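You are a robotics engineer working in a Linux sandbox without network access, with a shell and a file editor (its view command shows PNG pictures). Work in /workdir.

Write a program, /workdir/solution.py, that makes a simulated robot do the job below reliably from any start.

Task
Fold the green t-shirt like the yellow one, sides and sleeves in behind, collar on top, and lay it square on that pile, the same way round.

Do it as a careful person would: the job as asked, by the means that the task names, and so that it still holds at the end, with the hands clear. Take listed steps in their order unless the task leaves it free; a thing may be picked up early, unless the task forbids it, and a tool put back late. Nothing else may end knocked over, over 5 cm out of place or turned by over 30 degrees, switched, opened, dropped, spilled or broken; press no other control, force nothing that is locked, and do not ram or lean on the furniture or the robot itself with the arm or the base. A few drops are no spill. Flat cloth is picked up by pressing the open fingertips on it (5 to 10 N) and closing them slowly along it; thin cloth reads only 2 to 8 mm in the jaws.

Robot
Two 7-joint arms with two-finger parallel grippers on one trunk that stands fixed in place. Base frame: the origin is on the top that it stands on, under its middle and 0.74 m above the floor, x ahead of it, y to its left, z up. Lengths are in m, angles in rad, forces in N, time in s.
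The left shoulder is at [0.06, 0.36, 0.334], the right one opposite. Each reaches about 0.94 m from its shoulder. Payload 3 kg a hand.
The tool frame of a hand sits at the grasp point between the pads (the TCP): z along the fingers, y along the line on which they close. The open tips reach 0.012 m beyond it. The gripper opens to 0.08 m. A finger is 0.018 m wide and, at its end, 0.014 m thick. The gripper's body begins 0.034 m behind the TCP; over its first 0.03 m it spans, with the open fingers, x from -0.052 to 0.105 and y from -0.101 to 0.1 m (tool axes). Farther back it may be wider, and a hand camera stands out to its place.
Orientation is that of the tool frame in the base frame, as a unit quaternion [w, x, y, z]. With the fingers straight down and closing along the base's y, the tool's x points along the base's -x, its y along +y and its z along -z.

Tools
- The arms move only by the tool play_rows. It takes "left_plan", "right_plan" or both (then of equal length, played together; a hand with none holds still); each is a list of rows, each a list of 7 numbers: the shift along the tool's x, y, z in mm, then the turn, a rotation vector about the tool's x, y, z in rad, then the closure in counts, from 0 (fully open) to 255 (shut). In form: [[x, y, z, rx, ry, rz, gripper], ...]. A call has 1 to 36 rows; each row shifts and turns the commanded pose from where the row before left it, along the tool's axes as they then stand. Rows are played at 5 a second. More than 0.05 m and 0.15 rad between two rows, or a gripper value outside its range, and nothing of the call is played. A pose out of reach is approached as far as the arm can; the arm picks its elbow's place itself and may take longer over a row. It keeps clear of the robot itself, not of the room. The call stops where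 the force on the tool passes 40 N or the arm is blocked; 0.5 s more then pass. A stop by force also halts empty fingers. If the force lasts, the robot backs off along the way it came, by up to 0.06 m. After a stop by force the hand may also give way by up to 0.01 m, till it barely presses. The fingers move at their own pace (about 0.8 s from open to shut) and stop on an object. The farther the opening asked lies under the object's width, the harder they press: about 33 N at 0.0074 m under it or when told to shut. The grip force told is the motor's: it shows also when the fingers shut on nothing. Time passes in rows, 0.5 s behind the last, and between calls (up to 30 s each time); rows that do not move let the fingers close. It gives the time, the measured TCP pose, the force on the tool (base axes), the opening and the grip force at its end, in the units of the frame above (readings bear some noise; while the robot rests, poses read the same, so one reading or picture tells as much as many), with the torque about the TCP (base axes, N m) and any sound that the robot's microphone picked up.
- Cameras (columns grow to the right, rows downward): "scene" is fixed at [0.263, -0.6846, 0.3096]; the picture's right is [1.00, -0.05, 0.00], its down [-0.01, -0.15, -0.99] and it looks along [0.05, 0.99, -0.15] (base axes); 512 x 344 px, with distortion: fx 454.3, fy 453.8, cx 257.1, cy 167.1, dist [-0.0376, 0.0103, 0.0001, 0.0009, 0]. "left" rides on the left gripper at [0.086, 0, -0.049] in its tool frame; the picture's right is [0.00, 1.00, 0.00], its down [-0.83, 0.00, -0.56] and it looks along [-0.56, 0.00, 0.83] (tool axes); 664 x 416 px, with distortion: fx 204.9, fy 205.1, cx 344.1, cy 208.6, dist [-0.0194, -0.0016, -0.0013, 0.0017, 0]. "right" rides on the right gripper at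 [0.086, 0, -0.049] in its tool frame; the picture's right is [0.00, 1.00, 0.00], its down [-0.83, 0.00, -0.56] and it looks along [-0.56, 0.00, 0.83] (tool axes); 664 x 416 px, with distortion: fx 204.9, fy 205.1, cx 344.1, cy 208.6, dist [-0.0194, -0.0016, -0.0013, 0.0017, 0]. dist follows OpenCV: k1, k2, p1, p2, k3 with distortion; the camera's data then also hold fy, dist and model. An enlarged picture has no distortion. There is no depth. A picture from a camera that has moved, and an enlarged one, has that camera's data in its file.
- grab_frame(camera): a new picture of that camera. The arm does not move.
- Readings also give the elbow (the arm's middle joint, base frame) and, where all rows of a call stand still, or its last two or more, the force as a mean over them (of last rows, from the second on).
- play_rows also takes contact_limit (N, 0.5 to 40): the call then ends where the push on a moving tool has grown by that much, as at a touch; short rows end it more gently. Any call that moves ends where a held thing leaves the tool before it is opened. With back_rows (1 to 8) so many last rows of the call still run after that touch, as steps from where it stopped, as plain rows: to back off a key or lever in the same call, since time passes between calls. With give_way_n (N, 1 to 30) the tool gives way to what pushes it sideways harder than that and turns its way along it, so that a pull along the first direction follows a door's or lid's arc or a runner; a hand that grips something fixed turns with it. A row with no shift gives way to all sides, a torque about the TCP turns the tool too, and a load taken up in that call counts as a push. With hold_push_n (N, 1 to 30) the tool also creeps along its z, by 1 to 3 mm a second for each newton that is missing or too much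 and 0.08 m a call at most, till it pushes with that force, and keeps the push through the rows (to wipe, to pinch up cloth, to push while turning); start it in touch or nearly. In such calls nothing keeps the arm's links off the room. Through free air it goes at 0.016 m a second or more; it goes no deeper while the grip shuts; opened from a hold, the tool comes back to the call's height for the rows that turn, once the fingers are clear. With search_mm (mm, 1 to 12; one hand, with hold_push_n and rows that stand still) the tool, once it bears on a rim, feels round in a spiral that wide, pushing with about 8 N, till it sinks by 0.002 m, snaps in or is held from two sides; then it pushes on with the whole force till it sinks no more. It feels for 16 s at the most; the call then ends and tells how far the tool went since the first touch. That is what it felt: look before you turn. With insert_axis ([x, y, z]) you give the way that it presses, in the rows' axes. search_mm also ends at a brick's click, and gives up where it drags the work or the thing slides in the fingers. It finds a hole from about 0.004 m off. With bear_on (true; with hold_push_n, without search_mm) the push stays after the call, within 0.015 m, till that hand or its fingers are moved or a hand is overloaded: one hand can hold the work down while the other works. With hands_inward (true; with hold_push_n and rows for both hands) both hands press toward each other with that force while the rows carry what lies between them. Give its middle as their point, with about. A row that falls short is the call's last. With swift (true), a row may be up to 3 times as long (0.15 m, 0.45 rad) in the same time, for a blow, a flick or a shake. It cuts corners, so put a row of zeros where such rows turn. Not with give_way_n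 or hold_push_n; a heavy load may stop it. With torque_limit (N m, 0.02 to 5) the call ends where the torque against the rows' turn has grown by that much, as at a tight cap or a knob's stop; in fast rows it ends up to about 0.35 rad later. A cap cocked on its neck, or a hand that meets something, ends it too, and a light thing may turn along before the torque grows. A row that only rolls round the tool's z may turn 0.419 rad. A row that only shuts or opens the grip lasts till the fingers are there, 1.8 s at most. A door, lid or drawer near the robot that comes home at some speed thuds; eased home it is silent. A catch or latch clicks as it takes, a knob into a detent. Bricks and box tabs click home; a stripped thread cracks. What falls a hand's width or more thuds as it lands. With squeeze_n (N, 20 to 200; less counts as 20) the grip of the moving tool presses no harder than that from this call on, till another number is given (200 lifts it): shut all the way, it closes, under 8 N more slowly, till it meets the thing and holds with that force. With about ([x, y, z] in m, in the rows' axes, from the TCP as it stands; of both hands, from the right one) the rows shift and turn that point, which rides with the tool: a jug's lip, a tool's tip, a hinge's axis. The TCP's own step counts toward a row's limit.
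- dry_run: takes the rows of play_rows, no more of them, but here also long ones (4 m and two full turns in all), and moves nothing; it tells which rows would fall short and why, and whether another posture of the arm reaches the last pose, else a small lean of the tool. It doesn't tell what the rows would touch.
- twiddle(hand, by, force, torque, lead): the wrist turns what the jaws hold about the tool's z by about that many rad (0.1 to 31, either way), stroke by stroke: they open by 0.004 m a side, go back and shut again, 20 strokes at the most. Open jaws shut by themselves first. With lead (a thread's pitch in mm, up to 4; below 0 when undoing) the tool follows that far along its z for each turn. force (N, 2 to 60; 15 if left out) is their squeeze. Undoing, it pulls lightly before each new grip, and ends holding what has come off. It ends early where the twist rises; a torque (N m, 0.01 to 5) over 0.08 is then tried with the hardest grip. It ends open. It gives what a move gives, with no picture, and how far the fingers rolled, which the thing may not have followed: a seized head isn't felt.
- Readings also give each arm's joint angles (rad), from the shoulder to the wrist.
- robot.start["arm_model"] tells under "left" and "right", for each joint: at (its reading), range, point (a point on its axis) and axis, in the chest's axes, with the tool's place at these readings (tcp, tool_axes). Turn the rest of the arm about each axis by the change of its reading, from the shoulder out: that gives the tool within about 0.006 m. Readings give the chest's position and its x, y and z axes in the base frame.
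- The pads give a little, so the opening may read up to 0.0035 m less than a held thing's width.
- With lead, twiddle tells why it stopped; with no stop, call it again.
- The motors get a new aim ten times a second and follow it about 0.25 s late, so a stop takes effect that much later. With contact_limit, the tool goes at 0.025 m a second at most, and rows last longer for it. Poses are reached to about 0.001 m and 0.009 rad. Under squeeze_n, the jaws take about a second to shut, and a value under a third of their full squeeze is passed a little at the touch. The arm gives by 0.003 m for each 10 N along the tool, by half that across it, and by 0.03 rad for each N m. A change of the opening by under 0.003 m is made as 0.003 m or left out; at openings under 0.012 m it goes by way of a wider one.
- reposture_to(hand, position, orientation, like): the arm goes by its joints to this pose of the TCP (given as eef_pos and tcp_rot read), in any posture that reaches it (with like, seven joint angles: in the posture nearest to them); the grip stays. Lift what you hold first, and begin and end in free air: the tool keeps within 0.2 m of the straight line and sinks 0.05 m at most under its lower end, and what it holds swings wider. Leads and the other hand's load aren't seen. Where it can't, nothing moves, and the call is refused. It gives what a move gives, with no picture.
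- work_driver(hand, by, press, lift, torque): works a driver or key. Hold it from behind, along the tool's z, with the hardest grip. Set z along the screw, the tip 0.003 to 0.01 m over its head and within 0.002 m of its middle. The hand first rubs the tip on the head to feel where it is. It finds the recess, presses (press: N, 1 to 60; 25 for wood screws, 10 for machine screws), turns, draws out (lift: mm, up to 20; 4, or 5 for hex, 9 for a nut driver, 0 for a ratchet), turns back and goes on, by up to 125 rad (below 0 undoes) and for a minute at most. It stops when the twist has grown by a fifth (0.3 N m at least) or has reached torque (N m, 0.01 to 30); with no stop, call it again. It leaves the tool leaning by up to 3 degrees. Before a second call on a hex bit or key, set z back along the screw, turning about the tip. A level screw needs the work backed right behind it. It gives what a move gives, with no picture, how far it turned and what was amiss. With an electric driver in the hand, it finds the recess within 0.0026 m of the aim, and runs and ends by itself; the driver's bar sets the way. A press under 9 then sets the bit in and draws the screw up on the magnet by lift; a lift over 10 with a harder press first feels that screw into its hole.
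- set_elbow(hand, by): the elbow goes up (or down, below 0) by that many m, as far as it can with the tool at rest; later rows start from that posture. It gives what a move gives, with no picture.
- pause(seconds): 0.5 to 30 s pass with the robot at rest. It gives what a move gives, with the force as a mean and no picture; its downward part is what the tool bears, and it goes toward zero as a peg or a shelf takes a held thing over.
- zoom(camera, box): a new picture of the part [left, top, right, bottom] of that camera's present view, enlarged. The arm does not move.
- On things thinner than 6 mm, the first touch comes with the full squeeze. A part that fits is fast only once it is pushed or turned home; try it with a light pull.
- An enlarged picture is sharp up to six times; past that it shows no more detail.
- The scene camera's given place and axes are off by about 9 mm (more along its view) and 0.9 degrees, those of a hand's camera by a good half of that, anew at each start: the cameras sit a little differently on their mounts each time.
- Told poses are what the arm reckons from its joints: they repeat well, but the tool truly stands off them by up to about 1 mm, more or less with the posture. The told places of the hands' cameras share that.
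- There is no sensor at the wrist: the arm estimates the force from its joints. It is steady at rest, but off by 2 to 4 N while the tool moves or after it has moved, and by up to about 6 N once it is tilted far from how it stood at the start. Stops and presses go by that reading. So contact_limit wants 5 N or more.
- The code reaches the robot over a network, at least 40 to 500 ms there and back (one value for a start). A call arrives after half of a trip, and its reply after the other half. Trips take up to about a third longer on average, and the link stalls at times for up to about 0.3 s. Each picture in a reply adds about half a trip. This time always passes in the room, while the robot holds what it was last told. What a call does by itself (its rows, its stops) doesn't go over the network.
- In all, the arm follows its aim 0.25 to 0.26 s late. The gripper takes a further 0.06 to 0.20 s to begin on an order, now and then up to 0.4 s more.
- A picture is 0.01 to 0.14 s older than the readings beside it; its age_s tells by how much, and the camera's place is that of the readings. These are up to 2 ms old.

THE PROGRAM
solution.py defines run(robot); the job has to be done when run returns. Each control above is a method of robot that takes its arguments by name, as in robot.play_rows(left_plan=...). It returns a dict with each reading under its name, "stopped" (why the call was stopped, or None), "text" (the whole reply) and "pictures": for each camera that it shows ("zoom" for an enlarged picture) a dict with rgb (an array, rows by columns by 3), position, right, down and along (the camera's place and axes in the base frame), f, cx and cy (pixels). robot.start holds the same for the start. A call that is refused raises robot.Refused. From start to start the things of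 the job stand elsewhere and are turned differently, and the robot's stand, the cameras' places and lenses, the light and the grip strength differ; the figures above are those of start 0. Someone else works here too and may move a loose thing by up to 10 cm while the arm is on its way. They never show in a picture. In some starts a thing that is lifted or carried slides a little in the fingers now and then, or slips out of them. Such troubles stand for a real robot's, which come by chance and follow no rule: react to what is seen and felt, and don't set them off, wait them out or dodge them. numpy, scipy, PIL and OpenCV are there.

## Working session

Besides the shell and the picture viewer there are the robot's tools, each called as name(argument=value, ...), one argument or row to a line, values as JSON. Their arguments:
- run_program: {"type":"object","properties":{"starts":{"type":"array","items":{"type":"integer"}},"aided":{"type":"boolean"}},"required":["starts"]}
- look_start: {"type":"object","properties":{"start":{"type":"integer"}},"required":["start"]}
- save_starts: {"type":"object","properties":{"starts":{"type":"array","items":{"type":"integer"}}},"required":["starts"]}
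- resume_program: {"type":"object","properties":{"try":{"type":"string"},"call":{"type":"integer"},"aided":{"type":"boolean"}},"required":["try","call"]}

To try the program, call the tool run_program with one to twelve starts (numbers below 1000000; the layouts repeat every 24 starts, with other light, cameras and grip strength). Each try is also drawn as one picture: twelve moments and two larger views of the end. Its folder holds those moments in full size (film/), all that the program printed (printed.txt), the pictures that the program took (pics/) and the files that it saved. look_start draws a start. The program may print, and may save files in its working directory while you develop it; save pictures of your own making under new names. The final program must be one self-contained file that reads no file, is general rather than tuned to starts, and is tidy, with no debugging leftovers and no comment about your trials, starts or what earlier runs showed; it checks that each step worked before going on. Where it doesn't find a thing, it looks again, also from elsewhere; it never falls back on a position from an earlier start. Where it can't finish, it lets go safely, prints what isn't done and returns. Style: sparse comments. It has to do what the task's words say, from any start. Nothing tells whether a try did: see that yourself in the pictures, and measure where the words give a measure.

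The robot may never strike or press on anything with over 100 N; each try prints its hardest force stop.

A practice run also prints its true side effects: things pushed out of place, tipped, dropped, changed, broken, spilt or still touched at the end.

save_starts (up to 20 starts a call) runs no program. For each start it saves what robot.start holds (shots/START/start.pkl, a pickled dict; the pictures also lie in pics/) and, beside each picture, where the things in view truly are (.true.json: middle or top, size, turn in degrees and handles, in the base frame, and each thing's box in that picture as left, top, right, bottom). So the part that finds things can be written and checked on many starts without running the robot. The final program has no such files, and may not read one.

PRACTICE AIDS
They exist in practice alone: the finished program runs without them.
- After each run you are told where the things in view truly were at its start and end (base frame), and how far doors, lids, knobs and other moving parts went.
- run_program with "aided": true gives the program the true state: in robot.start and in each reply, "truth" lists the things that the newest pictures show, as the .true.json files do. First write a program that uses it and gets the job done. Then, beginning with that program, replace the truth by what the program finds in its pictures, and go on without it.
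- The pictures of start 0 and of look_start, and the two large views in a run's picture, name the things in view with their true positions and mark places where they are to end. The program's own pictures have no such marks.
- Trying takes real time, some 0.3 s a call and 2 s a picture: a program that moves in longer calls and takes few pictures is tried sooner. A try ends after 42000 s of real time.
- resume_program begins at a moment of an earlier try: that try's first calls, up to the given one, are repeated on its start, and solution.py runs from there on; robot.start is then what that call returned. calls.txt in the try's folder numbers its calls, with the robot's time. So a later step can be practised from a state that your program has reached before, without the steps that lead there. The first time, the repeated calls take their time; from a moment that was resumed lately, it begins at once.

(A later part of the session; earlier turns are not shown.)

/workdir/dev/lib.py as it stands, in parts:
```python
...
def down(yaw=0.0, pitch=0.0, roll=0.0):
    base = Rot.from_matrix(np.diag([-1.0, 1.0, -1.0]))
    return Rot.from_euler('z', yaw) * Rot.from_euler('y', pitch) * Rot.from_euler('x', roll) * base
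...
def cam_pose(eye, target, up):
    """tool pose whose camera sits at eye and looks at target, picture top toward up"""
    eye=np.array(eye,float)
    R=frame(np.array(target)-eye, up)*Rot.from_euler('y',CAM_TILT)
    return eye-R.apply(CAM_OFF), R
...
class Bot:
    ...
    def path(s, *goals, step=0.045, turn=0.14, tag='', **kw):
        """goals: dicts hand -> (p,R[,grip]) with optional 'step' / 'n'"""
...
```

View /workdir/tmp/a.png

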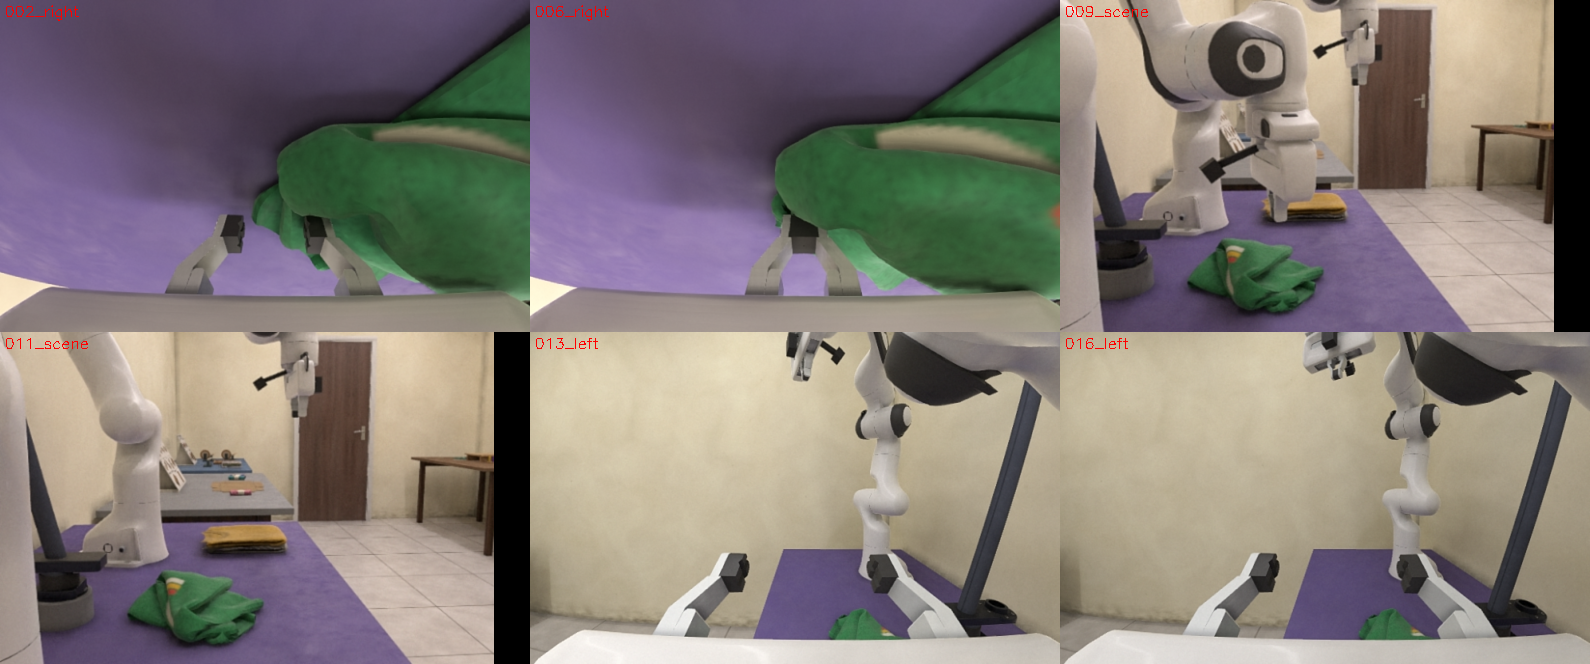

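run_program(
  starts=[1,2,3,4],
  aided=true,
)

```text
start 1: the program ran to its end; ended at 34 s after 11 calls; force stops 0; side effects: kid tee is still touched; picture: runs/006_start1/film.png
truly, at the start (base frame, m): green t-shirt middle [0.287, 0.081, 0.022], its own corners (two of the hem, then the upper outer ends) [[0.34, 0.098, 0.003], [0.282, 0.076, 0.002], [0.262, 0.147, 0.001], [0.315, -0.038, 0.002]], the middle of its top edge [0.236, 0.053, 0.002], 22% lying open; folded yellow t-shirt middle [0.319, 0.435, 0.031], turned 91.0 degrees; folded cream t-shirt middle [0.32, 0.443, 0.01], turned 89.0 degrees
truly, at the end (base frame, m): green t-shirt middle [0.339, -0.357, 0.023], its own corners (two of the hem, then the upper outer ends) [[0.438, -0.274, 0.002], [0.341, -0.329, 0.04], [0.355, -0.253, 0.028], [0.342, -0.283, 0.001]], the middle of its top edge [0.297, -0.284, 0.012], 24% lying open
[grab] t=11.3 real=254 stop=None l:[0.42  0.42  0.449] w=0.0800 F=[-0.1 -0.7 -0.1] r:[0.286 0.08  0.15 ] w=0.0078 F=[ 0.4  0.4 -1.6]
[lift] t=15.0 real=327 stop=None l:[0.42  0.42  0.449] w=0.0800 F=[-0.5 -2.2  1.2] r:[0.352 0.071 0.681] w=0.0078 F=[-0.3 -1.   0.7]
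   truth {'top_z': 0.686, 'own_corners': [[0.43, 0.084, 0.46], [0.347, 0.079, 0.53], [0.362, 0.122, 0.482], [0.339, 0.028, 0.372]], 'lies_open': 0.13, 'neck': [0.306, 0.085, 0.482]}
[lay] t=21.5 real=450 stop=None l:[0.42  0.42  0.449] w=0.0800 F=[0.  0.3 1.6] r:[ 0.35 -0.45  0.06] w=0.0078 F=[-1.5 -0.8  1.8]
[look] t=23.9 real=565 stop=None l:[0.344 0.08  0.571] w=0.0800 F=[1.3 0.5 0.5] r:[ 0.35 -0.45  0.06] w=0.0078 F=[-1.1 -1.   1.4]
   truth {'top_z': 0.065, 'own_corners': [[0.438, -0.274, 0.003], [0.341, -0.331, 0.041], [0.355, -0.256, 0.031], [0.342, -0.283, 0.001]], 'lies_open': 0.24, 'neck': [0.297, -0.285, 0.013]}
tip [ 0.29 -0.23] [ 0.214 -0.977] 0.22774566955268333
[approach] t=26.9 real=711 stop=None l:[ 0.31  -0.177  0.242] w=0.0489 F=[ 1.4 -0.1  0.9] r:[ 0.35 -0.45  0.06] w=0.0078 F=[-1.1  0.1  1. ]
[pinch] t=32.0 real=863 stop=None l:[ 0.307 -0.178  0.226] w=0.0000 F=[ 0.5 -0.5  0.4] r:[ 0.35 -0.45  0.06] w=0.0078 F=[-1.2  0.2  1. ]
   truth {'top_z': 0.065, 'own_corners': [[0.438, -0.274, 0.003], [0.341, -0.331, 0.041], [0.355, -0.255, 0.031], [0.342, -0.283, 0.001]], 'lies_open': 0.24, 'neck': [0.297, -0.285, 0.013]}
[swap] t=33.6 real=901 stop=None l:[ 0.308 -0.178  0.226] w=0.0000 F=[ 0.6 -0.5  0.4] r:[ 0.35 -0.45  0.06] w=0.0158 F=[-1.2 -0.1  1. ]
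EMPTY
   truth {'top_z': 0.064, 'own_corners': [[0.438, -0.274, 0.002], [0.341, -0.329, 0.04], [0.355, -0.253, 0.028], [0.342, -0.283, 0.001]], 'lies_open': 0.24, 'neck': [0.297, -0.284, 0.012]}

start 2: the program ran to its end; ended at 58 s after 23 calls; force stops 0; side effects: pressed on workroom wally+ with the arm or base; picture: runs/006_start2/film.png
truly, at the start (base frame, m): green t-shirt middle [0.321, 0.067, 0.022], its own corners (two of the hem, then the upper outer ends) [[0.362, 0.105, 0.003], [0.319, 0.06, 0.002], [0.271, 0.116, 0.001], [0.398, -0.029, 0.002]], the middle of its top edge [0.288, 0.02, 0.002], 22% lying open; folded yellow t-shirt middle [0.319, 0.435, 0.031], turned 91.0 degrees; folded cream t-shirt middle [0.32, 0.443, 0.01], turned 89.0 degrees
truly, at the end (base frame, m): green t-shirt middle [0.394, 0.087, 0.024], its own corners (two of the hem, then the upper outer ends) [[0.5, -0.003, 0.002], [0.517, 0.102, 0.028], [0.247, 0.133, 0.027], [0.53, 0.124, 0.025]], the middle of its top edge [0.296, 0.109, 0.018], 26% lying open; folded yellow t-shirt middle [0.319, 0.435, 0.031], turned 91.0 degrees; folded cream t-shirt middle [0.32, 0.443, 0.01], turned 89.0 degrees
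ners': [[0.385, -0.31, 0.01], [0.379, -0.236, 0.007], [0.334, -0.169, 0.01], [0.471, -0.257, 0.001]], 'lies_open': 0.29, 'neck': [0.338, -0.197, 0.001]}
[swap] t=32.3 real=813 stop=None l:[ 0.322 -0.189  0.196] w=0.0048 F=[ 0.2  0.4 -0.7] r:[ 0.4  -0.45  0.35] w=0.0798 F=[ 0.9  0.1 -1.2]
[lift] t=34.2 real=850 stop=None l:[ 0.334 -0.198  0.414] w=0.0048 F=[ 2.   0.8 -1.2] r:[ 0.4  -0.45  0.35] w=0.0798 F=[ 0.6  0.7 -1.2]
   truth {'top_z': 0.422, 'own_corners': [[0.389, -0.206, 0.002], [0.412, -0.227, 0.186], [0.346, -0.177, 0.396], [0.419, -0.169, 0.124]], 'lies_open': 0.11, 'neck': [0.368, -0.182, 0.384]}
[lay] t=35.5 real=876 stop=None l:[ 0.334 -0.198  0.414] w=0.0048 F=[ 1.9  0.9 -1.1] r:[ 0.4   -0.451  0.35 ] w=0.0798 F=[ 0.6  0.6 -1.2]
[look] t=36.4 real=894 stop=None l:[ 0.334 -0.198  0.414] w=0.0048 F=[ 1.7  1.3 -0.6] r:[ 0.398 -0.439  0.358] w=0.0798 F=[ 0.5  0.2 -1.3]
   truth {'top_z': 0.422, 'own_corners': [[0.388, -0.207, 0.002], [0.414, -0.225, 0.186], [0.346, -0.177, 0.396], [0.415, -0.168, 0.124]], 'lies_open': 0.11, 'neck': [0.367, -0.182, 0.383]}
tip [ 0.444 -0.102] [-0.611 -0.791] 0.14585890442478994
[approach] t=37.7 real=920 stop=None l:[ 0.334 -0.198  0.414] w=0.0048 F=[ 1.8  1.2 -0.7] r:[ 0.398 -0.439  0.357] w=0.0798 F=[ 0.5  0.2 -1.3]
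[pinch] t=43.5 real=1036 stop=None l:[ 0.334 -0.199  0.413] w=0.0048 F=[0.9 1.  1. ] r:[ 0.397 -0.438  0.32 ] w=0.0000 F=[ 0.5  0.4 -0.8]
   truth {'top_z': 0.423, 'own_corners': [[0.388, -0.207, 0.002], [0.414, -0.225, 0.185], [0.346, -0.177, 0.396], [0.413, -0.168, 0.124]], 'lies_open': 0.11, 'neck': [0.366, -0.182, 0.384]}
[up] t=48.6 real=1156 stop=None l:[0.481 0.103 0.451] w=0.0048 F=[ 1.6 -0.2 -0.5] r:[ 0.48  -0.163  0.451] w=0.0000 F=[-0.3  1.  -1.3]
   truth {'top_z': 0.459, 'own_corners': [[0.489, 0.022, 0.01], [0.552, 0.137, 0.172], [0.49, 0.125, 0.432], [0.575, 0.137, 0.164]], 'lies_open': 0.11, 'neck': [0.511, 0.121, 0.419]}
[lay] t=53.8 real=1275 stop=None l:[0.251 0.101 0.05 ] w=0.0048 F=[1.6 1.  1. ] r:[ 0.252 -0.162  0.05 ] w=0.0000 F=[0.3 1.  0. ]
[look] t=57.8 real=1348 stop=stopped in row 9 (right hand): the arm was blocked (upper arm on something outside); the commanded pose is now the measured one l:[0.251 0.103 0.15 ] w=0.0797 F=[ 0.5  1.  -0.9] r:[ 0.251 -0.162  0.149] w=0.0799 F=[-0.8  0.3 -0.5]
   truth {'top_z': 0.066, 'own_corners': [[0.5, -0.003, 0.002], [0.517, 0.102, 0.028], [0.247, 0.133, 0.027], [0.53, 0.124, 0.025]], 'lies_open': 0.26, 'neck': [0.296, 0.109, 0.018]}

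start 3: the program ran to its end; ended at 33 s after 11 calls; force stops 1, the hardest at 40 N; side effects: none; picture: runs/006_start3/film.png
truly, at the start (base frame, m): green t-shirt middle [0.267, -0.006, 0.022], its own corners (two of the hem, then the upper outer ends) [[0.321, 0.008, 0.003], [0.262, -0.01, 0.002], [0.247, 0.061, 0.001], [0.289, -0.127, 0.001]], the middle of its top edge [0.216, -0.031, 0.002], 22% lying open; folded yellow t-shirt middle [0.319, 0.435, 0.031], turned 91.0 degrees; folded cream t-shirt middle [0.32, 0.443, 0.01], turned 89.0 degrees
truly, at the end (base frame, m): green t-shirt middle [0.359, -0.382, 0.021], its own corners (two of the hem, then the upper outer ends) [[0.419, -0.278, 0.002], [0.353, -0.38, 0.036], [0.353, -0.332, 0.03], [0.347, -0.222, 0.001]], the middle of its top edge [0.352, -0.352, 0.025], 29% lying open
[grab] t=11.1 real=270 stop=None l:[0.42 0.42 0.45] w=0.0799 F=[ 1.9 -0.7 -1.2] r:[0.253 0.041 0.15 ] w=0.0078 F=[ 2.2 -1.4 -0.7]
[lift] t=14.7 real=341 stop=None l:[0.42  0.42  0.451] w=0.0799 F=[ 1.6 -1.1 -1.3] r:[0.35  0.071 0.68 ] w=0.0078 F=[ 1.  -2.   0.2]
   truth {'top_z': 0.696, 'own_corners': [[0.427, 0.05, 0.43], [0.354, 0.097, 0.589], [0.362, 0.117, 0.556], [0.33, 0.057, 0.387]], 'lies_open': 0.11, 'neck': [0.351, 0.083, 0.549]}
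[lay] t=20.1 real=444 stop=None l:[0.42 0.42 0.45] w=0.0799 F=[ 1.3 -0.7 -0.6] r:[ 0.352 -0.451  0.061] w=0.0078 F=[ 0.5 -1.1 -0.5]
[look] t=22.7 real=557 stop=None l:[0.344 0.079 0.571] w=0.0799 F=[ 2.4  2.2 -0.2] r:[ 0.352 -0.451  0.061] w=0.0078 F=[ 1.2 -1.2  0.7]
   truth {'top_z': 0.079, 'own_corners': [[0.419, -0.278, 0.002], [0.353, -0.38, 0.035], [0.355, -0.332, 0.033], [0.347, -0.222, 0.001]], 'lies_open': 0.27, 'neck': [0.352, -0.351, 0.025]}
tip [ 0.366 -0.21 ] [-0.239 -0.971] 0.2411068020608295
[approach] t=26.3 real=745 stop=stopped in row 15 (right hand): the force on the tool passed its limit at 40 N (the readings are from after the stop); the commanded pose is now the measured one l:[ 0.355 -0.248  0.113] w=0.0400 F=[ 0.3  0.6 -0.4] r:[ 0.352 -0.452  0.062] w=0.0078 F=[ 0.7 -0.6 -0.6]
[pinch] t=29.1 real=831 stop=None l:[ 0.355 -0.248  0.073] w=0.0000 F=[-0.1  1.2  0.7] r:[ 0.352 -0.452  0.062] w=0.0078 F=[ 0.3 -0.5 -0.6]
   truth {'top_z': 0.079, 'own_corners': [[0.419, -0.278, 0.002], [0.353, -0.381, 0.035], [0.354, -0.333, 0.032], [0.347, -0.222, 0.001]], 'lies_open': 0.27, 'neck': [0.352, -0.353, 0.025]}
[swap] t=32.7 real=890 stop=None l:[ 0.356 -0.249  0.198] w=0.0000 F=[ 1.   0.9 -0.5] r:[ 0.399 -0.45   0.35 ] w=0.0792 F=[ 1.6 -1.2 -0.4]
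EMPTY
   truth {'top_z': 0.068, 'own_corners': [[0.419, -0.278, 0.002], [0.353, -0.38, 0.036], [0.353, -0.332, 0.03], [0.347, -0.222, 0.001]], 'lies_open': 0.29, 'neck': [0.352, -0.352, 0.025]}

start 4: the program ran to its end; ended at 32 s after 11 calls; force stops 0; side effects: kid tee is still touched; picture: runs/006_start4/film.png
truly, at the start (base frame, m): green t-shirt middle [0.274, 0.058, 0.022], its own corners (two of the hem, then the upper outer ends) [[0.329, 0.066, 0.003], [0.269, 0.054, 0.002], [0.26, 0.127, 0.001], [0.284, -0.064, 0.002]], the middle of its top edge [0.22, 0.038, 0.002], 22% lying open; folded yellow t-shirt middle [0.319, 0.435, 0.031], turned 91.0 degrees; folded cream t-shirt middle [0.32, 0.443, 0.01], turned 89.0 degrees
truly, at the end (base frame, m): green t-shirt middle [0.371, -0.353, 0.025], its own corners (two of the hem, then the upper outer ends) [[0.413, -0.271, 0.002], [0.392, -0.244, 0.007], [0.358, -0.237, 0.027], [0.371, -0.269, 0.001]], the middle of its top edge [0.332, -0.318, 0.013], 20% lying open
[grab] t=12.2 real=263 stop=None l:[0.419 0.42  0.45 ] w=0.0800 F=[ 1.5  1.1 -0.3] r:[0.242 0.046 0.15 ] w=0.0063 F=[1.1 1.3 0.8]
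[lift] t=16.1 real=346 stop=None l:[0.419 0.42  0.45 ] w=0.0800 F=[ 0.1 -0.2 -0.5] r:[0.351 0.071 0.68 ] w=0.0063 F=[0.1 0.4 0.9]
   truth {'top_z': 0.679, 'own_corners': [[0.396, 0.06, 0.426], [0.379, 0.101, 0.437], [0.35, 0.134, 0.461], [0.364, 0.046, 0.439]], 'lies_open': 0.13, 'neck': [0.308, 0.077, 0.523]}
[lay] t=22.4 real=463 stop=None l:[0.419 0.42  0.45 ] w=0.0800 F=[ 0.4 -0.4  1.1] r:[ 0.353 -0.447  0.059] w=0.0063 F=[1.8 2.7 1.7]
[look] t=25.0 real=607 stop=None l:[0.344 0.081 0.572] w=0.0800 F=[ 0.4  0.4 -0.3] r:[ 0.353 -0.447  0.059] w=0.0063 F=[2.3 2.2 2.1]
   truth {'top_z': 0.072, 'own_corners': [[0.413, -0.272, 0.002], [0.39, -0.246, 0.009], [0.358, -0.241, 0.031], [0.371, -0.268, 0.001]], 'lies_open': 0.2, 'neck': [0.332, -0.319, 0.014]}
tip [ 0.384 -0.236] [-0.287 -0.958] 0.21316615585031326
[approach] t=27.9 real=753 stop=None l:[ 0.365 -0.176  0.244] w=0.0420 F=[-0.3  1.6 -0.2] r:[ 0.353 -0.447  0.059] w=0.0063 F=[1.2 1.5 2.5]
[pinch] t=29.6 real=804 stop=None l:[ 0.364 -0.177  0.238] w=0.0300 F=[-0.5  0.9  0.3] r:[ 0.353 -0.447  0.059] w=0.0063 F=[1.  1.5 2.5]
   truth {'top_z': 0.072, 'own_corners': [[0.413, -0.272, 0.002], [0.39, -0.246, 0.009], [0.358, -0.241, 0.031], [0.371, -0.268, 0.001]], 'lies_open': 0.2, 'neck': [0.332, -0.319, 0.014]}
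[swap] t=31.2 real=839 stop=None l:[ 0.364 -0.176  0.236] w=0.0000 F=[1.6 1.  0.3] r:[ 0.353 -0.447  0.059] w=0.0163 F=[1.  1.2 2.6]
EMPTY
   truth {'top_z': 0.071, 'own_corners': [[0.413, -0.271, 0.002], [0.392, -0.244, 0.007], [0.358, -0.237, 0.027], [0.371, -0.269, 0.001]], 'lies_open': 0.2, 'neck': [0.332, -0.318, 0.013]}
```

```bash
cd /workdir; ls -ld --time-style=full-iso runs/006*/film.png runs/006*/solution.py; cut -c1-220 runs/006_start2/printed.txt | head -12
```

```text
-rw-r--r-- 1 agent agent 1086995 1970-01-01 00:00:00.000000000 +0000 runs/006_start1/film.png
-rw-r--r-- 1 agent agent    8015 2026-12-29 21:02:50.271177745 +0000 runs/006_start1/solution.py
-rw-r--r-- 1 agent agent 1303729 1970-01-01 00:00:00.000000000 +0000 runs/006_start2/film.png
-rw-r--r-- 1 agent agent    8015 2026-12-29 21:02:53.395215089 +0000 runs/006_start2/solution.py
-rw-r--r-- 1 agent agent 1061769 1970-01-01 00:00:00.000000000 +0000 runs/006_start3/film.png
-rw-r--r-- 1 agent agent    8015 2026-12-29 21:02:51.063029941 +0000 runs/006_start3/solution.py
-rw-r--r-- 1 agent agent  872656 1970-01-01 00:00:00.000000000 +0000 runs/006_start4/film.png
-rw-r--r-- 1 agent agent    8015 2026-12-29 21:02:52.648803285 +0000 runs/006_start4/solution.py
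[grab] t=6.9 real=129 stop=None l:[0.42 0.42 0.45] w=0.0799 F=[ 1.7  1.2 -0.8] r:[0.358 0.018 0.15 ] w=0.0022 F=[-0.3  1.4 -1.7]
[lift] t=10.6 real=194 stop=None l:[0.42 0.42 0.45] w=0.0799 F=[ 1.4  0.8 -0.4] r:[0.349 0.071 0.681] w=0.0022 F=[ 0.1  0.5 -0.4]
   truth {'top_z': 0.676, 'own_corners': [[0.393, 0.081, 0.513], [0.384, 0.077, 0.448], [0.301, 0.115, 0.347], [0.464, 0.095, 0.416]], 'lies_open': 0.14, 'neck': [0.34, 0.042, 0.375]}
[lay] t=17.5 real=315 stop=None l:[0.42 0.42 0.45] w=0.0799 F=[0.6 1.2 0.6] r:[ 0.35  -0.448  0.059] w=0.0022 F=[0.9 0.6 0.4]
[look] t=20.0 real=369 stop=None l:[0.343 0.08  0.572] w=0.0799 F=[ 3.8  1.2 -1.3] r:[ 0.35  -0.448  0.059] w=0.0022 F=[0.2 0.5 0. ]
   truth {'top_z': 0.053, 'own_corners': [[0.383, -0.312, 0.011], [0.374, -0.239, 0.017], [0.332, -0.138, 0.017], [0.47, -0.257, 0.001]], 'lies_open': 0.3, 'neck': [0.336, -0.2, 0.002]}
tip [ 0.336 -0.142] [-0.241 -0.97 ] 0.30590693029089755
[approach] t=24.2 real=445 stop=None l:[ 0.324 -0.193  0.029] w=0.0589 F=[-0.1 -0.9  1.6] r:[ 0.35  -0.448  0.059] w=0.0022 F=[ 0.3  0.3 -0.3]
[pinch] t=28.5 real=654 stop=None l:[ 0.325 -0.194  0.017] w=0.0049 F=[0.  0.7 8.7] r:[ 0.35  -0.448  0.059] w=0.0024 F=[ 0.2  1.1 -0.3]
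   truth {'top_z': 0.053, 'own_corners': [[0.385, -0.31, 0.01], [0.379, -0.236, 0.007], [0.334, -0.169, 0.01], [0.471, -0.257, 0.001]], 'lies_open': 0.29, 'neck': [0.338, -0.197, 0.001]}
[swap] t=32.3 real=813 stop=None l:[ 0.322 -0.189  0.196] w=0.0048 F=[ 0.2  0.4 -0.7] r:[ 0.4  -0.45  0.35] w=0.0798 F=[ 0.9  0.1 -1.2]
[lift] t=34.2 real=850 stop=None l:[ 0.334 -0.198  0.414] w=0.0048 F=[ 2.   0.8 -1.2] r:[ 0.4  -0.45  0.35] w=0.0798 F=[ 0.6  0.7 -1.2]
```

View /workdir/runs/006_start2/film.png

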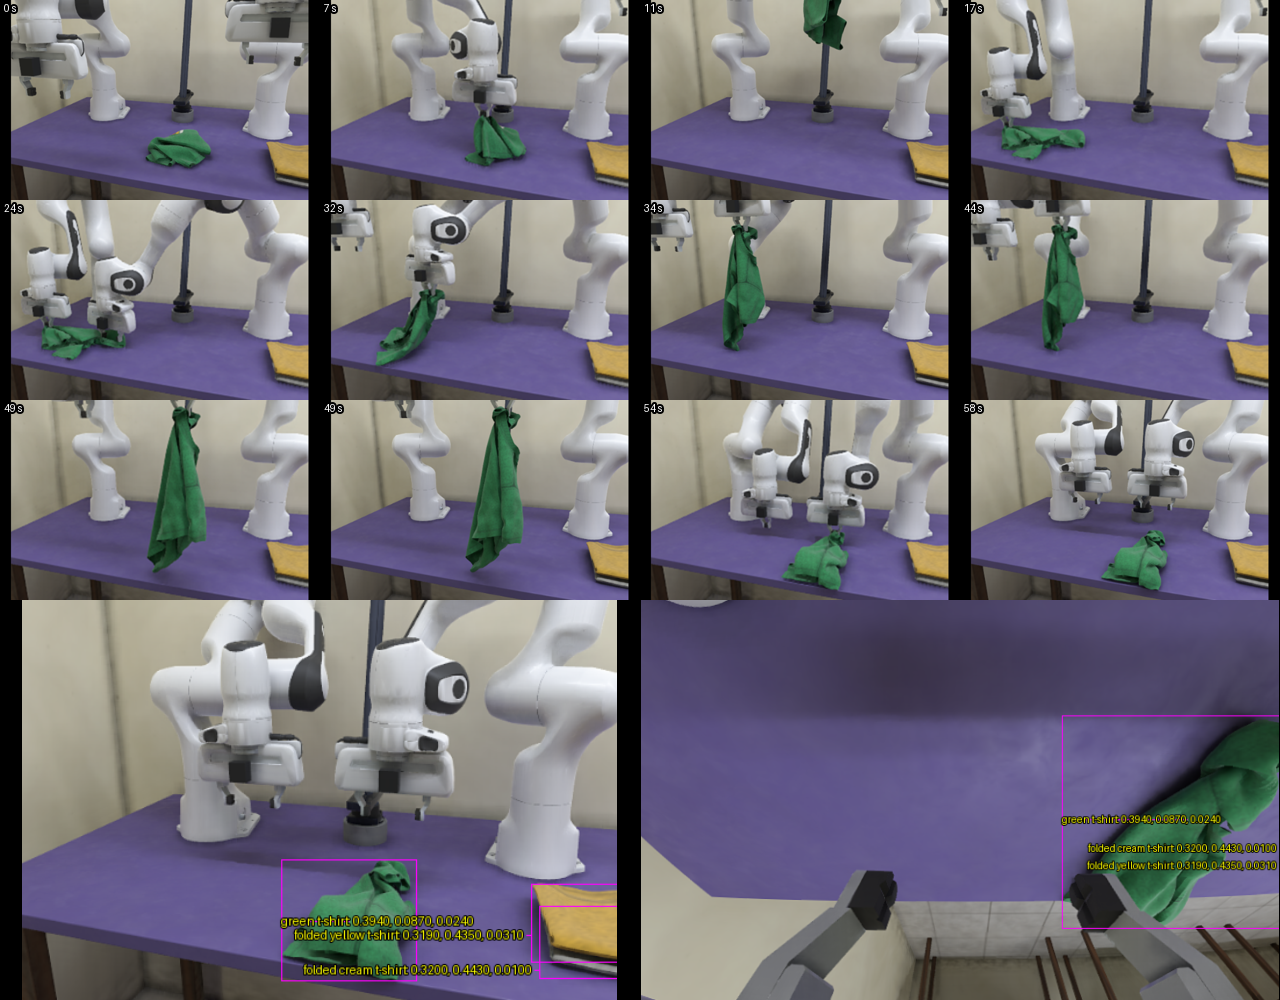

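```bash
cd /workdir; python3 - <<'E'
import pickle,glob,numpy as np,cv2
np.set_printoptions(precision=3,suppress=True,linewidth=170)
for f in sorted(glob.glob('runs/006_start2/p*.pkl'))+sorted(glob.glob('runs/006_start1/p*.pkl'))[1:3]:
    p,t,l=pickle.load(open(f,'rb'))
    print(f[5:], l['time'])
    for h in('left','right'): print('   ',h,l[h+'_eef_pos'],l[h+'_joint angles'],l[h+'_elbow'])
    x=[s for s in l['text'].split('\n') if not s.startswith(('left','right','chest','time'))]
    if x: print('      ',x)
ims=[cv2.resize(pickle.load(open(f,'rb'))[0]['rgb'][:,:,::-1],(664,416)) for f in sorted(glob.glob('runs/006_start*/p02_top.pkl'))]
cv2.imwrite('tmp/a.png',np.vstack([np.hstack(ims[:2]),np.hstack(ims[2:])]))
E
```

```text
006_start2/p01_scene.pkl 10.6
    left [0.4196, 0.42, 0.45] [-0.052, -0.621, -0.086, 2.354, -0.051, 1.405, -0.115] [-0.0569, 0.361, 0.6391]
    right [0.3489, 0.0714, 0.6812] [0.628, 0.183, 0.454, 0.901, -0.096, 2.075, 1.033] [0.1441, -0.254, 0.6311]
006_start2/p02_top.pkl 20.0
    left [0.3431, 0.0797, 0.5716] [0.164, -0.154, 0.367, 1.604, 0.403, 2.178, 0.658] [0.082, 0.326, 0.658]
    right [0.3497, -0.4476, 0.0587] [-1.075, 0.11, 0.604, 2.967, -0.599, 0.106, 0.119] [0.1498, -0.4268, 0.641]
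006_start2/p03_left.pkl 28.5
    left [0.3245, -0.1939, 0.0171] [0.745, 0.757, 0.368, 1.913, -0.473, 0.553, 1.192] [0.241, 0.1528, 0.5108]
    right [0.3497, -0.4475, 0.0587] [-1.075, 0.11, 0.604, 2.967, -0.597, 0.106, 0.119] [0.1501, -0.4282, 0.6413]
006_start2/p04_scene.pkl 34.2
    left [0.3341, -0.1979, 0.4138] [0.606, 0.218, 0.569, 1.616, -0.12, 1.337, 1.058] [0.1469, 0.2461, 0.6281]
    right [0.3996, -0.4504, 0.3499] [-0.981, -0.791, 0.62, 2.604, 0.452, 1.255, -0.658] [0.0009, -0.186, 0.604]
006_start2/p05_top.pkl 36.4
    left [0.3341, -0.1979, 0.4136] [0.606, 0.218, 0.569, 1.618, -0.119, 1.335, 1.059] [0.1462, 0.2462, 0.628]
    right [0.3984, -0.4385, 0.3576] [-0.967, -0.803, 0.627, 2.581, 0.44, 1.304, -0.63] [-0.003, -0.1829, 0.6021]
006_start2/p06_right.pkl 43.5
    left [0.3336, -0.1986, 0.4135] [0.607, 0.218, 0.569, 1.616, -0.12, 1.337, 1.059] [0.1469, 0.246, 0.627]
    right [0.3966, -0.4382, 0.3197] [0.068, -0.642, -0.278, 2.684, -0.188, 1.101, -0.065] [-0.0641, -0.3912, 0.6349]
       ['the right forearm leant on something, up to 15 N']
006_start2/p07_scene.pkl 48.6
    left [0.4808, 0.1027, 0.4505] [0.274, -0.222, 0.246, 2.002, 0.058, 1.36, 0.496] [0.0629, 0.338, 0.6601]
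    right [0.48, -0.1631, 0.4507] [0.375, -0.305, 0.056, 2.093, 0.017, 1.356, 0.424] [0.0429, -0.3619, 0.6601]
006_start2/p08_top.pkl 57.8
    left [0.2505, 0.103, 0.1496] [0.538, -0.339, 0.49, 2.969, 0.333, 0.49, 0.71] [0.009, 0.3451, 0.6559]
    right [0.2512, -0.1622, 0.149] [-0.058, -0.853, 1.189, 3.025, 1.117, 0.904, 0.08] [-0.153, -0.2711, 0.565]
       ['the right upper arm leant on something, up to 163 N', 'hardest press of base, trunk or arm so far: 152 N', 'stops so far: 1', 'stopped in row 9 (right hand): the arm was blocked (upper arm on something outside); the commanded pose is now the measured one']
006_start1/p02_top.pkl 23.9
    left [0.344, 0.0801, 0.5711] [0.147, -0.152, 0.382, 1.6, 0.403, 2.18, 0.658] [0.0831, 0.3249, 0.6581]
    right [0.35, -0.4497, 0.0597] [0.515, 0.108, -0.634, 2.964, 0.621, 0.11, -0.737] [0.1708, -0.3531, 0.6412]
006_start1/p03_left.pkl 32.0
    left [0.3075, -0.1776, 0.2258] [-0.049, 1.583, 1.772, 1.873, -1.372, 1.709, 2.016] [0.3801, 0.295, 0.347]
    right [0.3499, -0.4497, 0.0597] [0.515, 0.108, -0.634, 2.964, 0.621, 0.11, -0.737] [0.1708, -0.3531, 0.6412]
```

View /workdir/tmp/a.png

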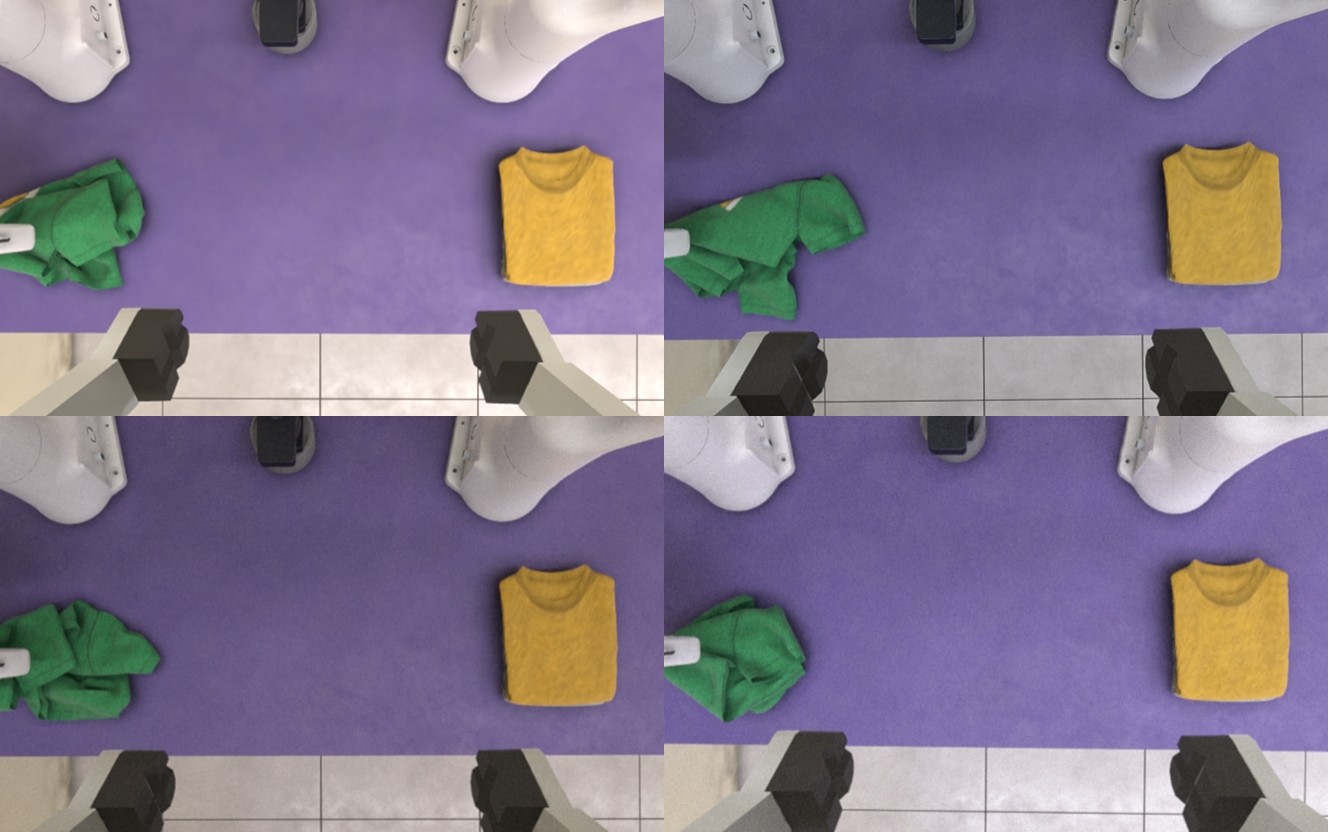

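```bash
cd /workdir; cat > dev/kin.py <<'E'
import numpy as np, pickle
from scipy.spatial.transform import Rotation as Rot
np.set_printoptions(precision=3,suppress=True,linewidth=170)
_d=pickle.load(open('/workdir/shots/0/start.pkl','rb'))
def rotm(a,t):
    K=np.array([[0,-a[2],a[1]],[a[2],0,-a[0]],[-a[1],a[0],0]]); return np.eye(3)+np.sin(t)*K+(1-np.cos(t))*K@K
class Kin:
    def __init__(s,h):
        m=_d['arm_model'][h]; s.h=h
        s.at=np.array(m['at']); s.rng=np.array(m['range']); s.pt=np.array(m['point'])+[0,0,0.334]
        s.ax=np.array(m['axis']); s.ax/=np.linalg.norm(s.ax,axis=1)[:,None]
        s.tcp=np.array(m['tcp'])+[0,0,0.334]; s.R=Rot.from_matrix(np.array(m['tool_axes']).T).as_matrix()
    def fk(s,q):
        R=np.eye(3); t=np.zeros(3); P=[];A=[]
        for i in range(7):
            P.append(R@s.pt[i]+t); A.append(R@s.ax[i])
            r=rotm(s.ax[i],q[i]-s.at[i]); t=t+R@(s.pt[i]-r@s.pt[i]); R=R@r
        return R@s.tcp+t,R@s.R,np.array(P),np.array(A)
    def ik(s,q,p,R,it=20,ref=None,gain=0.0,w=np.ones(7)):
        q=np.array(q,float)
        for k in range(it):
            p0,R0,P,A=s.fk(q)
            e=np.r_[p-p0,Rot.from_matrix(R@R0.T).as_rotvec()]
            if np.abs(e).max()<1e-4 and k>0: break
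            J=np.vstack([np.cross(A,p0-P).T,A.T])*w
            Ji=J.T@np.linalg.inv(J@J.T+1e-4*np.eye(6))
            dq=w*(Ji@e)
            if ref is not None and k==0: dq+=gain*w*((np.eye(7)-Ji@J)@((ref-q)/w))
            q=np.clip(q+dq*min(1,0.3/np.abs(dq).max()),s.rng[:,0],s.rng[:,1])
        return q,np.linalg.norm(e[:3]),np.linalg.norm(e[3:])
E
cat > tmp/t.py <<'E'
import sys; sys.path.insert(0,'dev')
from kin import *; from lib import *
d=pickle.load(open('shots/2/start.pkl','rb'))
def go(K,q,goals,**kw):
    for p,R in goals:
        p0,R0,_,_=K.fk(q); R0=Rot.from_matrix(R0); n=int(max(np.linalg.norm(p-p0)/0.02,(R0.inv()*R).magnitude()/0.07))+1
        for i in range(1,n+1):
            q,_,_=K.ik(q,p0+(p-p0)*i/n,(R0*Rot.from_rotvec((R0.inv()*R).as_rotvec()*i/n)).as_matrix(),**kw)
    return q
for kw in [{},dict(gain=0.02),dict(gain=0.1)]:
    K=Kin('right'); q=np.array(d['right_joint angles']); kw=dict(kw,ref=q.copy())
    q=go(K,q,[(np.array([0.358,0.018,z]),down()) for z in(0.14,0.04,0.15)]+[(np.array([0.35,0.07,0.68]),down())],**kw); print(q,'vs [0.628, 0.183, 0.454, 0.901, -0.096, 2.075, 1.033]')
    q=go(K,q,[(np.array([0.35,0.02,0.5]),down()),(np.array([0.35,-0.45,0.06]),down())],**kw); print(q,'vs [-1.075, 0.11, 0.604, 2.967, -0.599, 0.106, 0.119]')
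    K=Kin('left'); q=np.array(d['left_joint angles']); kw['ref']=q.copy()
    q=go(K,q,[(np.array([0.42,0.42,0.45]),down())],**kw); print(q,'vs [-0.052, -0.621, -0.086, 2.354, -0.051, 1.405, -0.115]')
    q=go(K,q,[cam_pose([0.30,0.08,0.66],[0.30,0.08,0],[-1,0,0])],**kw); print(q,'vs [0.164, -0.154, 0.367, 1.604, 0.403, 2.178, 0.658]')
    q=go(K,q,[(np.array([0.3245,-0.194,z]),down(-0.243)) for z in (0.12,0.017)],**kw); print(q,'vs [0.745, 0.757, 0.368, 1.913, -0.473, 0.553, 1.192]')
    print()
E
python3 tmp/t.py; for s in 1 3 4; do grep -h -E "^    [a-z]" runs/006_start$s/printed.txt | sort | uniq -c; done; cat runs/006_start1/calls.txt
```

```text
[ 0.643  0.169  0.419  0.922 -0.078  2.064  1.02 ] vs [0.628, 0.183, 0.454, 0.901, -0.096, 2.075, 1.033]
[ 0.153  0.079 -0.355  2.987  0.328  0.085 -0.528] vs [-1.075, 0.11, 0.604, 2.967, -0.599, 0.106, 0.119]
[-0.054 -0.619 -0.085  2.354 -0.05   1.405 -0.115] vs [-0.052, -0.621, -0.086, 2.354, -0.051, 1.405, -0.115]
[ 0.157 -0.154  0.371  1.605  0.407  2.178  0.658] vs [0.164, -0.154, 0.367, 1.604, 0.403, 2.178, 0.658]
[ 0.727  0.766  0.39   1.907 -0.512  0.568  1.214] vs [0.745, 0.757, 0.368, 1.913, -0.473, 0.553, 1.192]

[ 0.638  0.169  0.425  0.922 -0.079  2.064  1.021] vs [0.628, 0.183, 0.454, 0.901, -0.096, 2.075, 1.033]
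[ 0.095  0.076 -0.31   2.989  0.285  0.083 -0.498] vs [-1.075, 0.11, 0.604, 2.967, -0.599, 0.106, 0.119]
[-0.053 -0.619 -0.086  2.354 -0.051  1.405 -0.115] vs [-0.052, -0.621, -0.086, 2.354, -0.051, 1.405, -0.115]
[ 0.176 -0.153  0.354  1.605  0.406  2.177  0.66 ] vs [0.164, -0.154, 0.367, 1.604, 0.403, 2.178, 0.658]
[ 0.801  0.745  0.315  1.914 -0.416  0.546  1.154] vs [0.745, 0.757, 0.368, 1.913, -0.473, 0.553, 1.192]

[ 0.616  0.171  0.453  0.922 -0.085  2.064  1.024] vs [0.628, 0.183, 0.454, 0.901, -0.096, 2.075, 1.033]
[ 0.031  0.074 -0.26   2.991  0.238  0.081 -0.466] vs [-1.075, 0.11, 0.604, 2.967, -0.599, 0.106, 0.119]
[-0.051 -0.62  -0.087  2.354 -0.051  1.405 -0.114] vs [-0.052, -0.621, -0.086, 2.354, -0.051, 1.405, -0.115]
[ 0.217 -0.15   0.318  1.606  0.402  2.174  0.665] vs [0.164, -0.154, 0.367, 1.604, 0.403, 2.178, 0.658]
[ 0.917  0.723  0.201  1.923 -0.268  0.521  1.059] vs [0.745, 0.757, 0.368, 1.913, -0.473, 0.553, 1.192]

1 11.3 s play_rows
2 15.0 s play_rows
3 15.1 s grab_frame
4 21.5 s play_rows
5 23.9 s play_rows
6 24.1 s zoom
7 26.9 s play_rows
8 32.0 s play_rows
9 32.2 s grab_frame
10 33.6 s play_rows
11 33.8 s grab_frame
```

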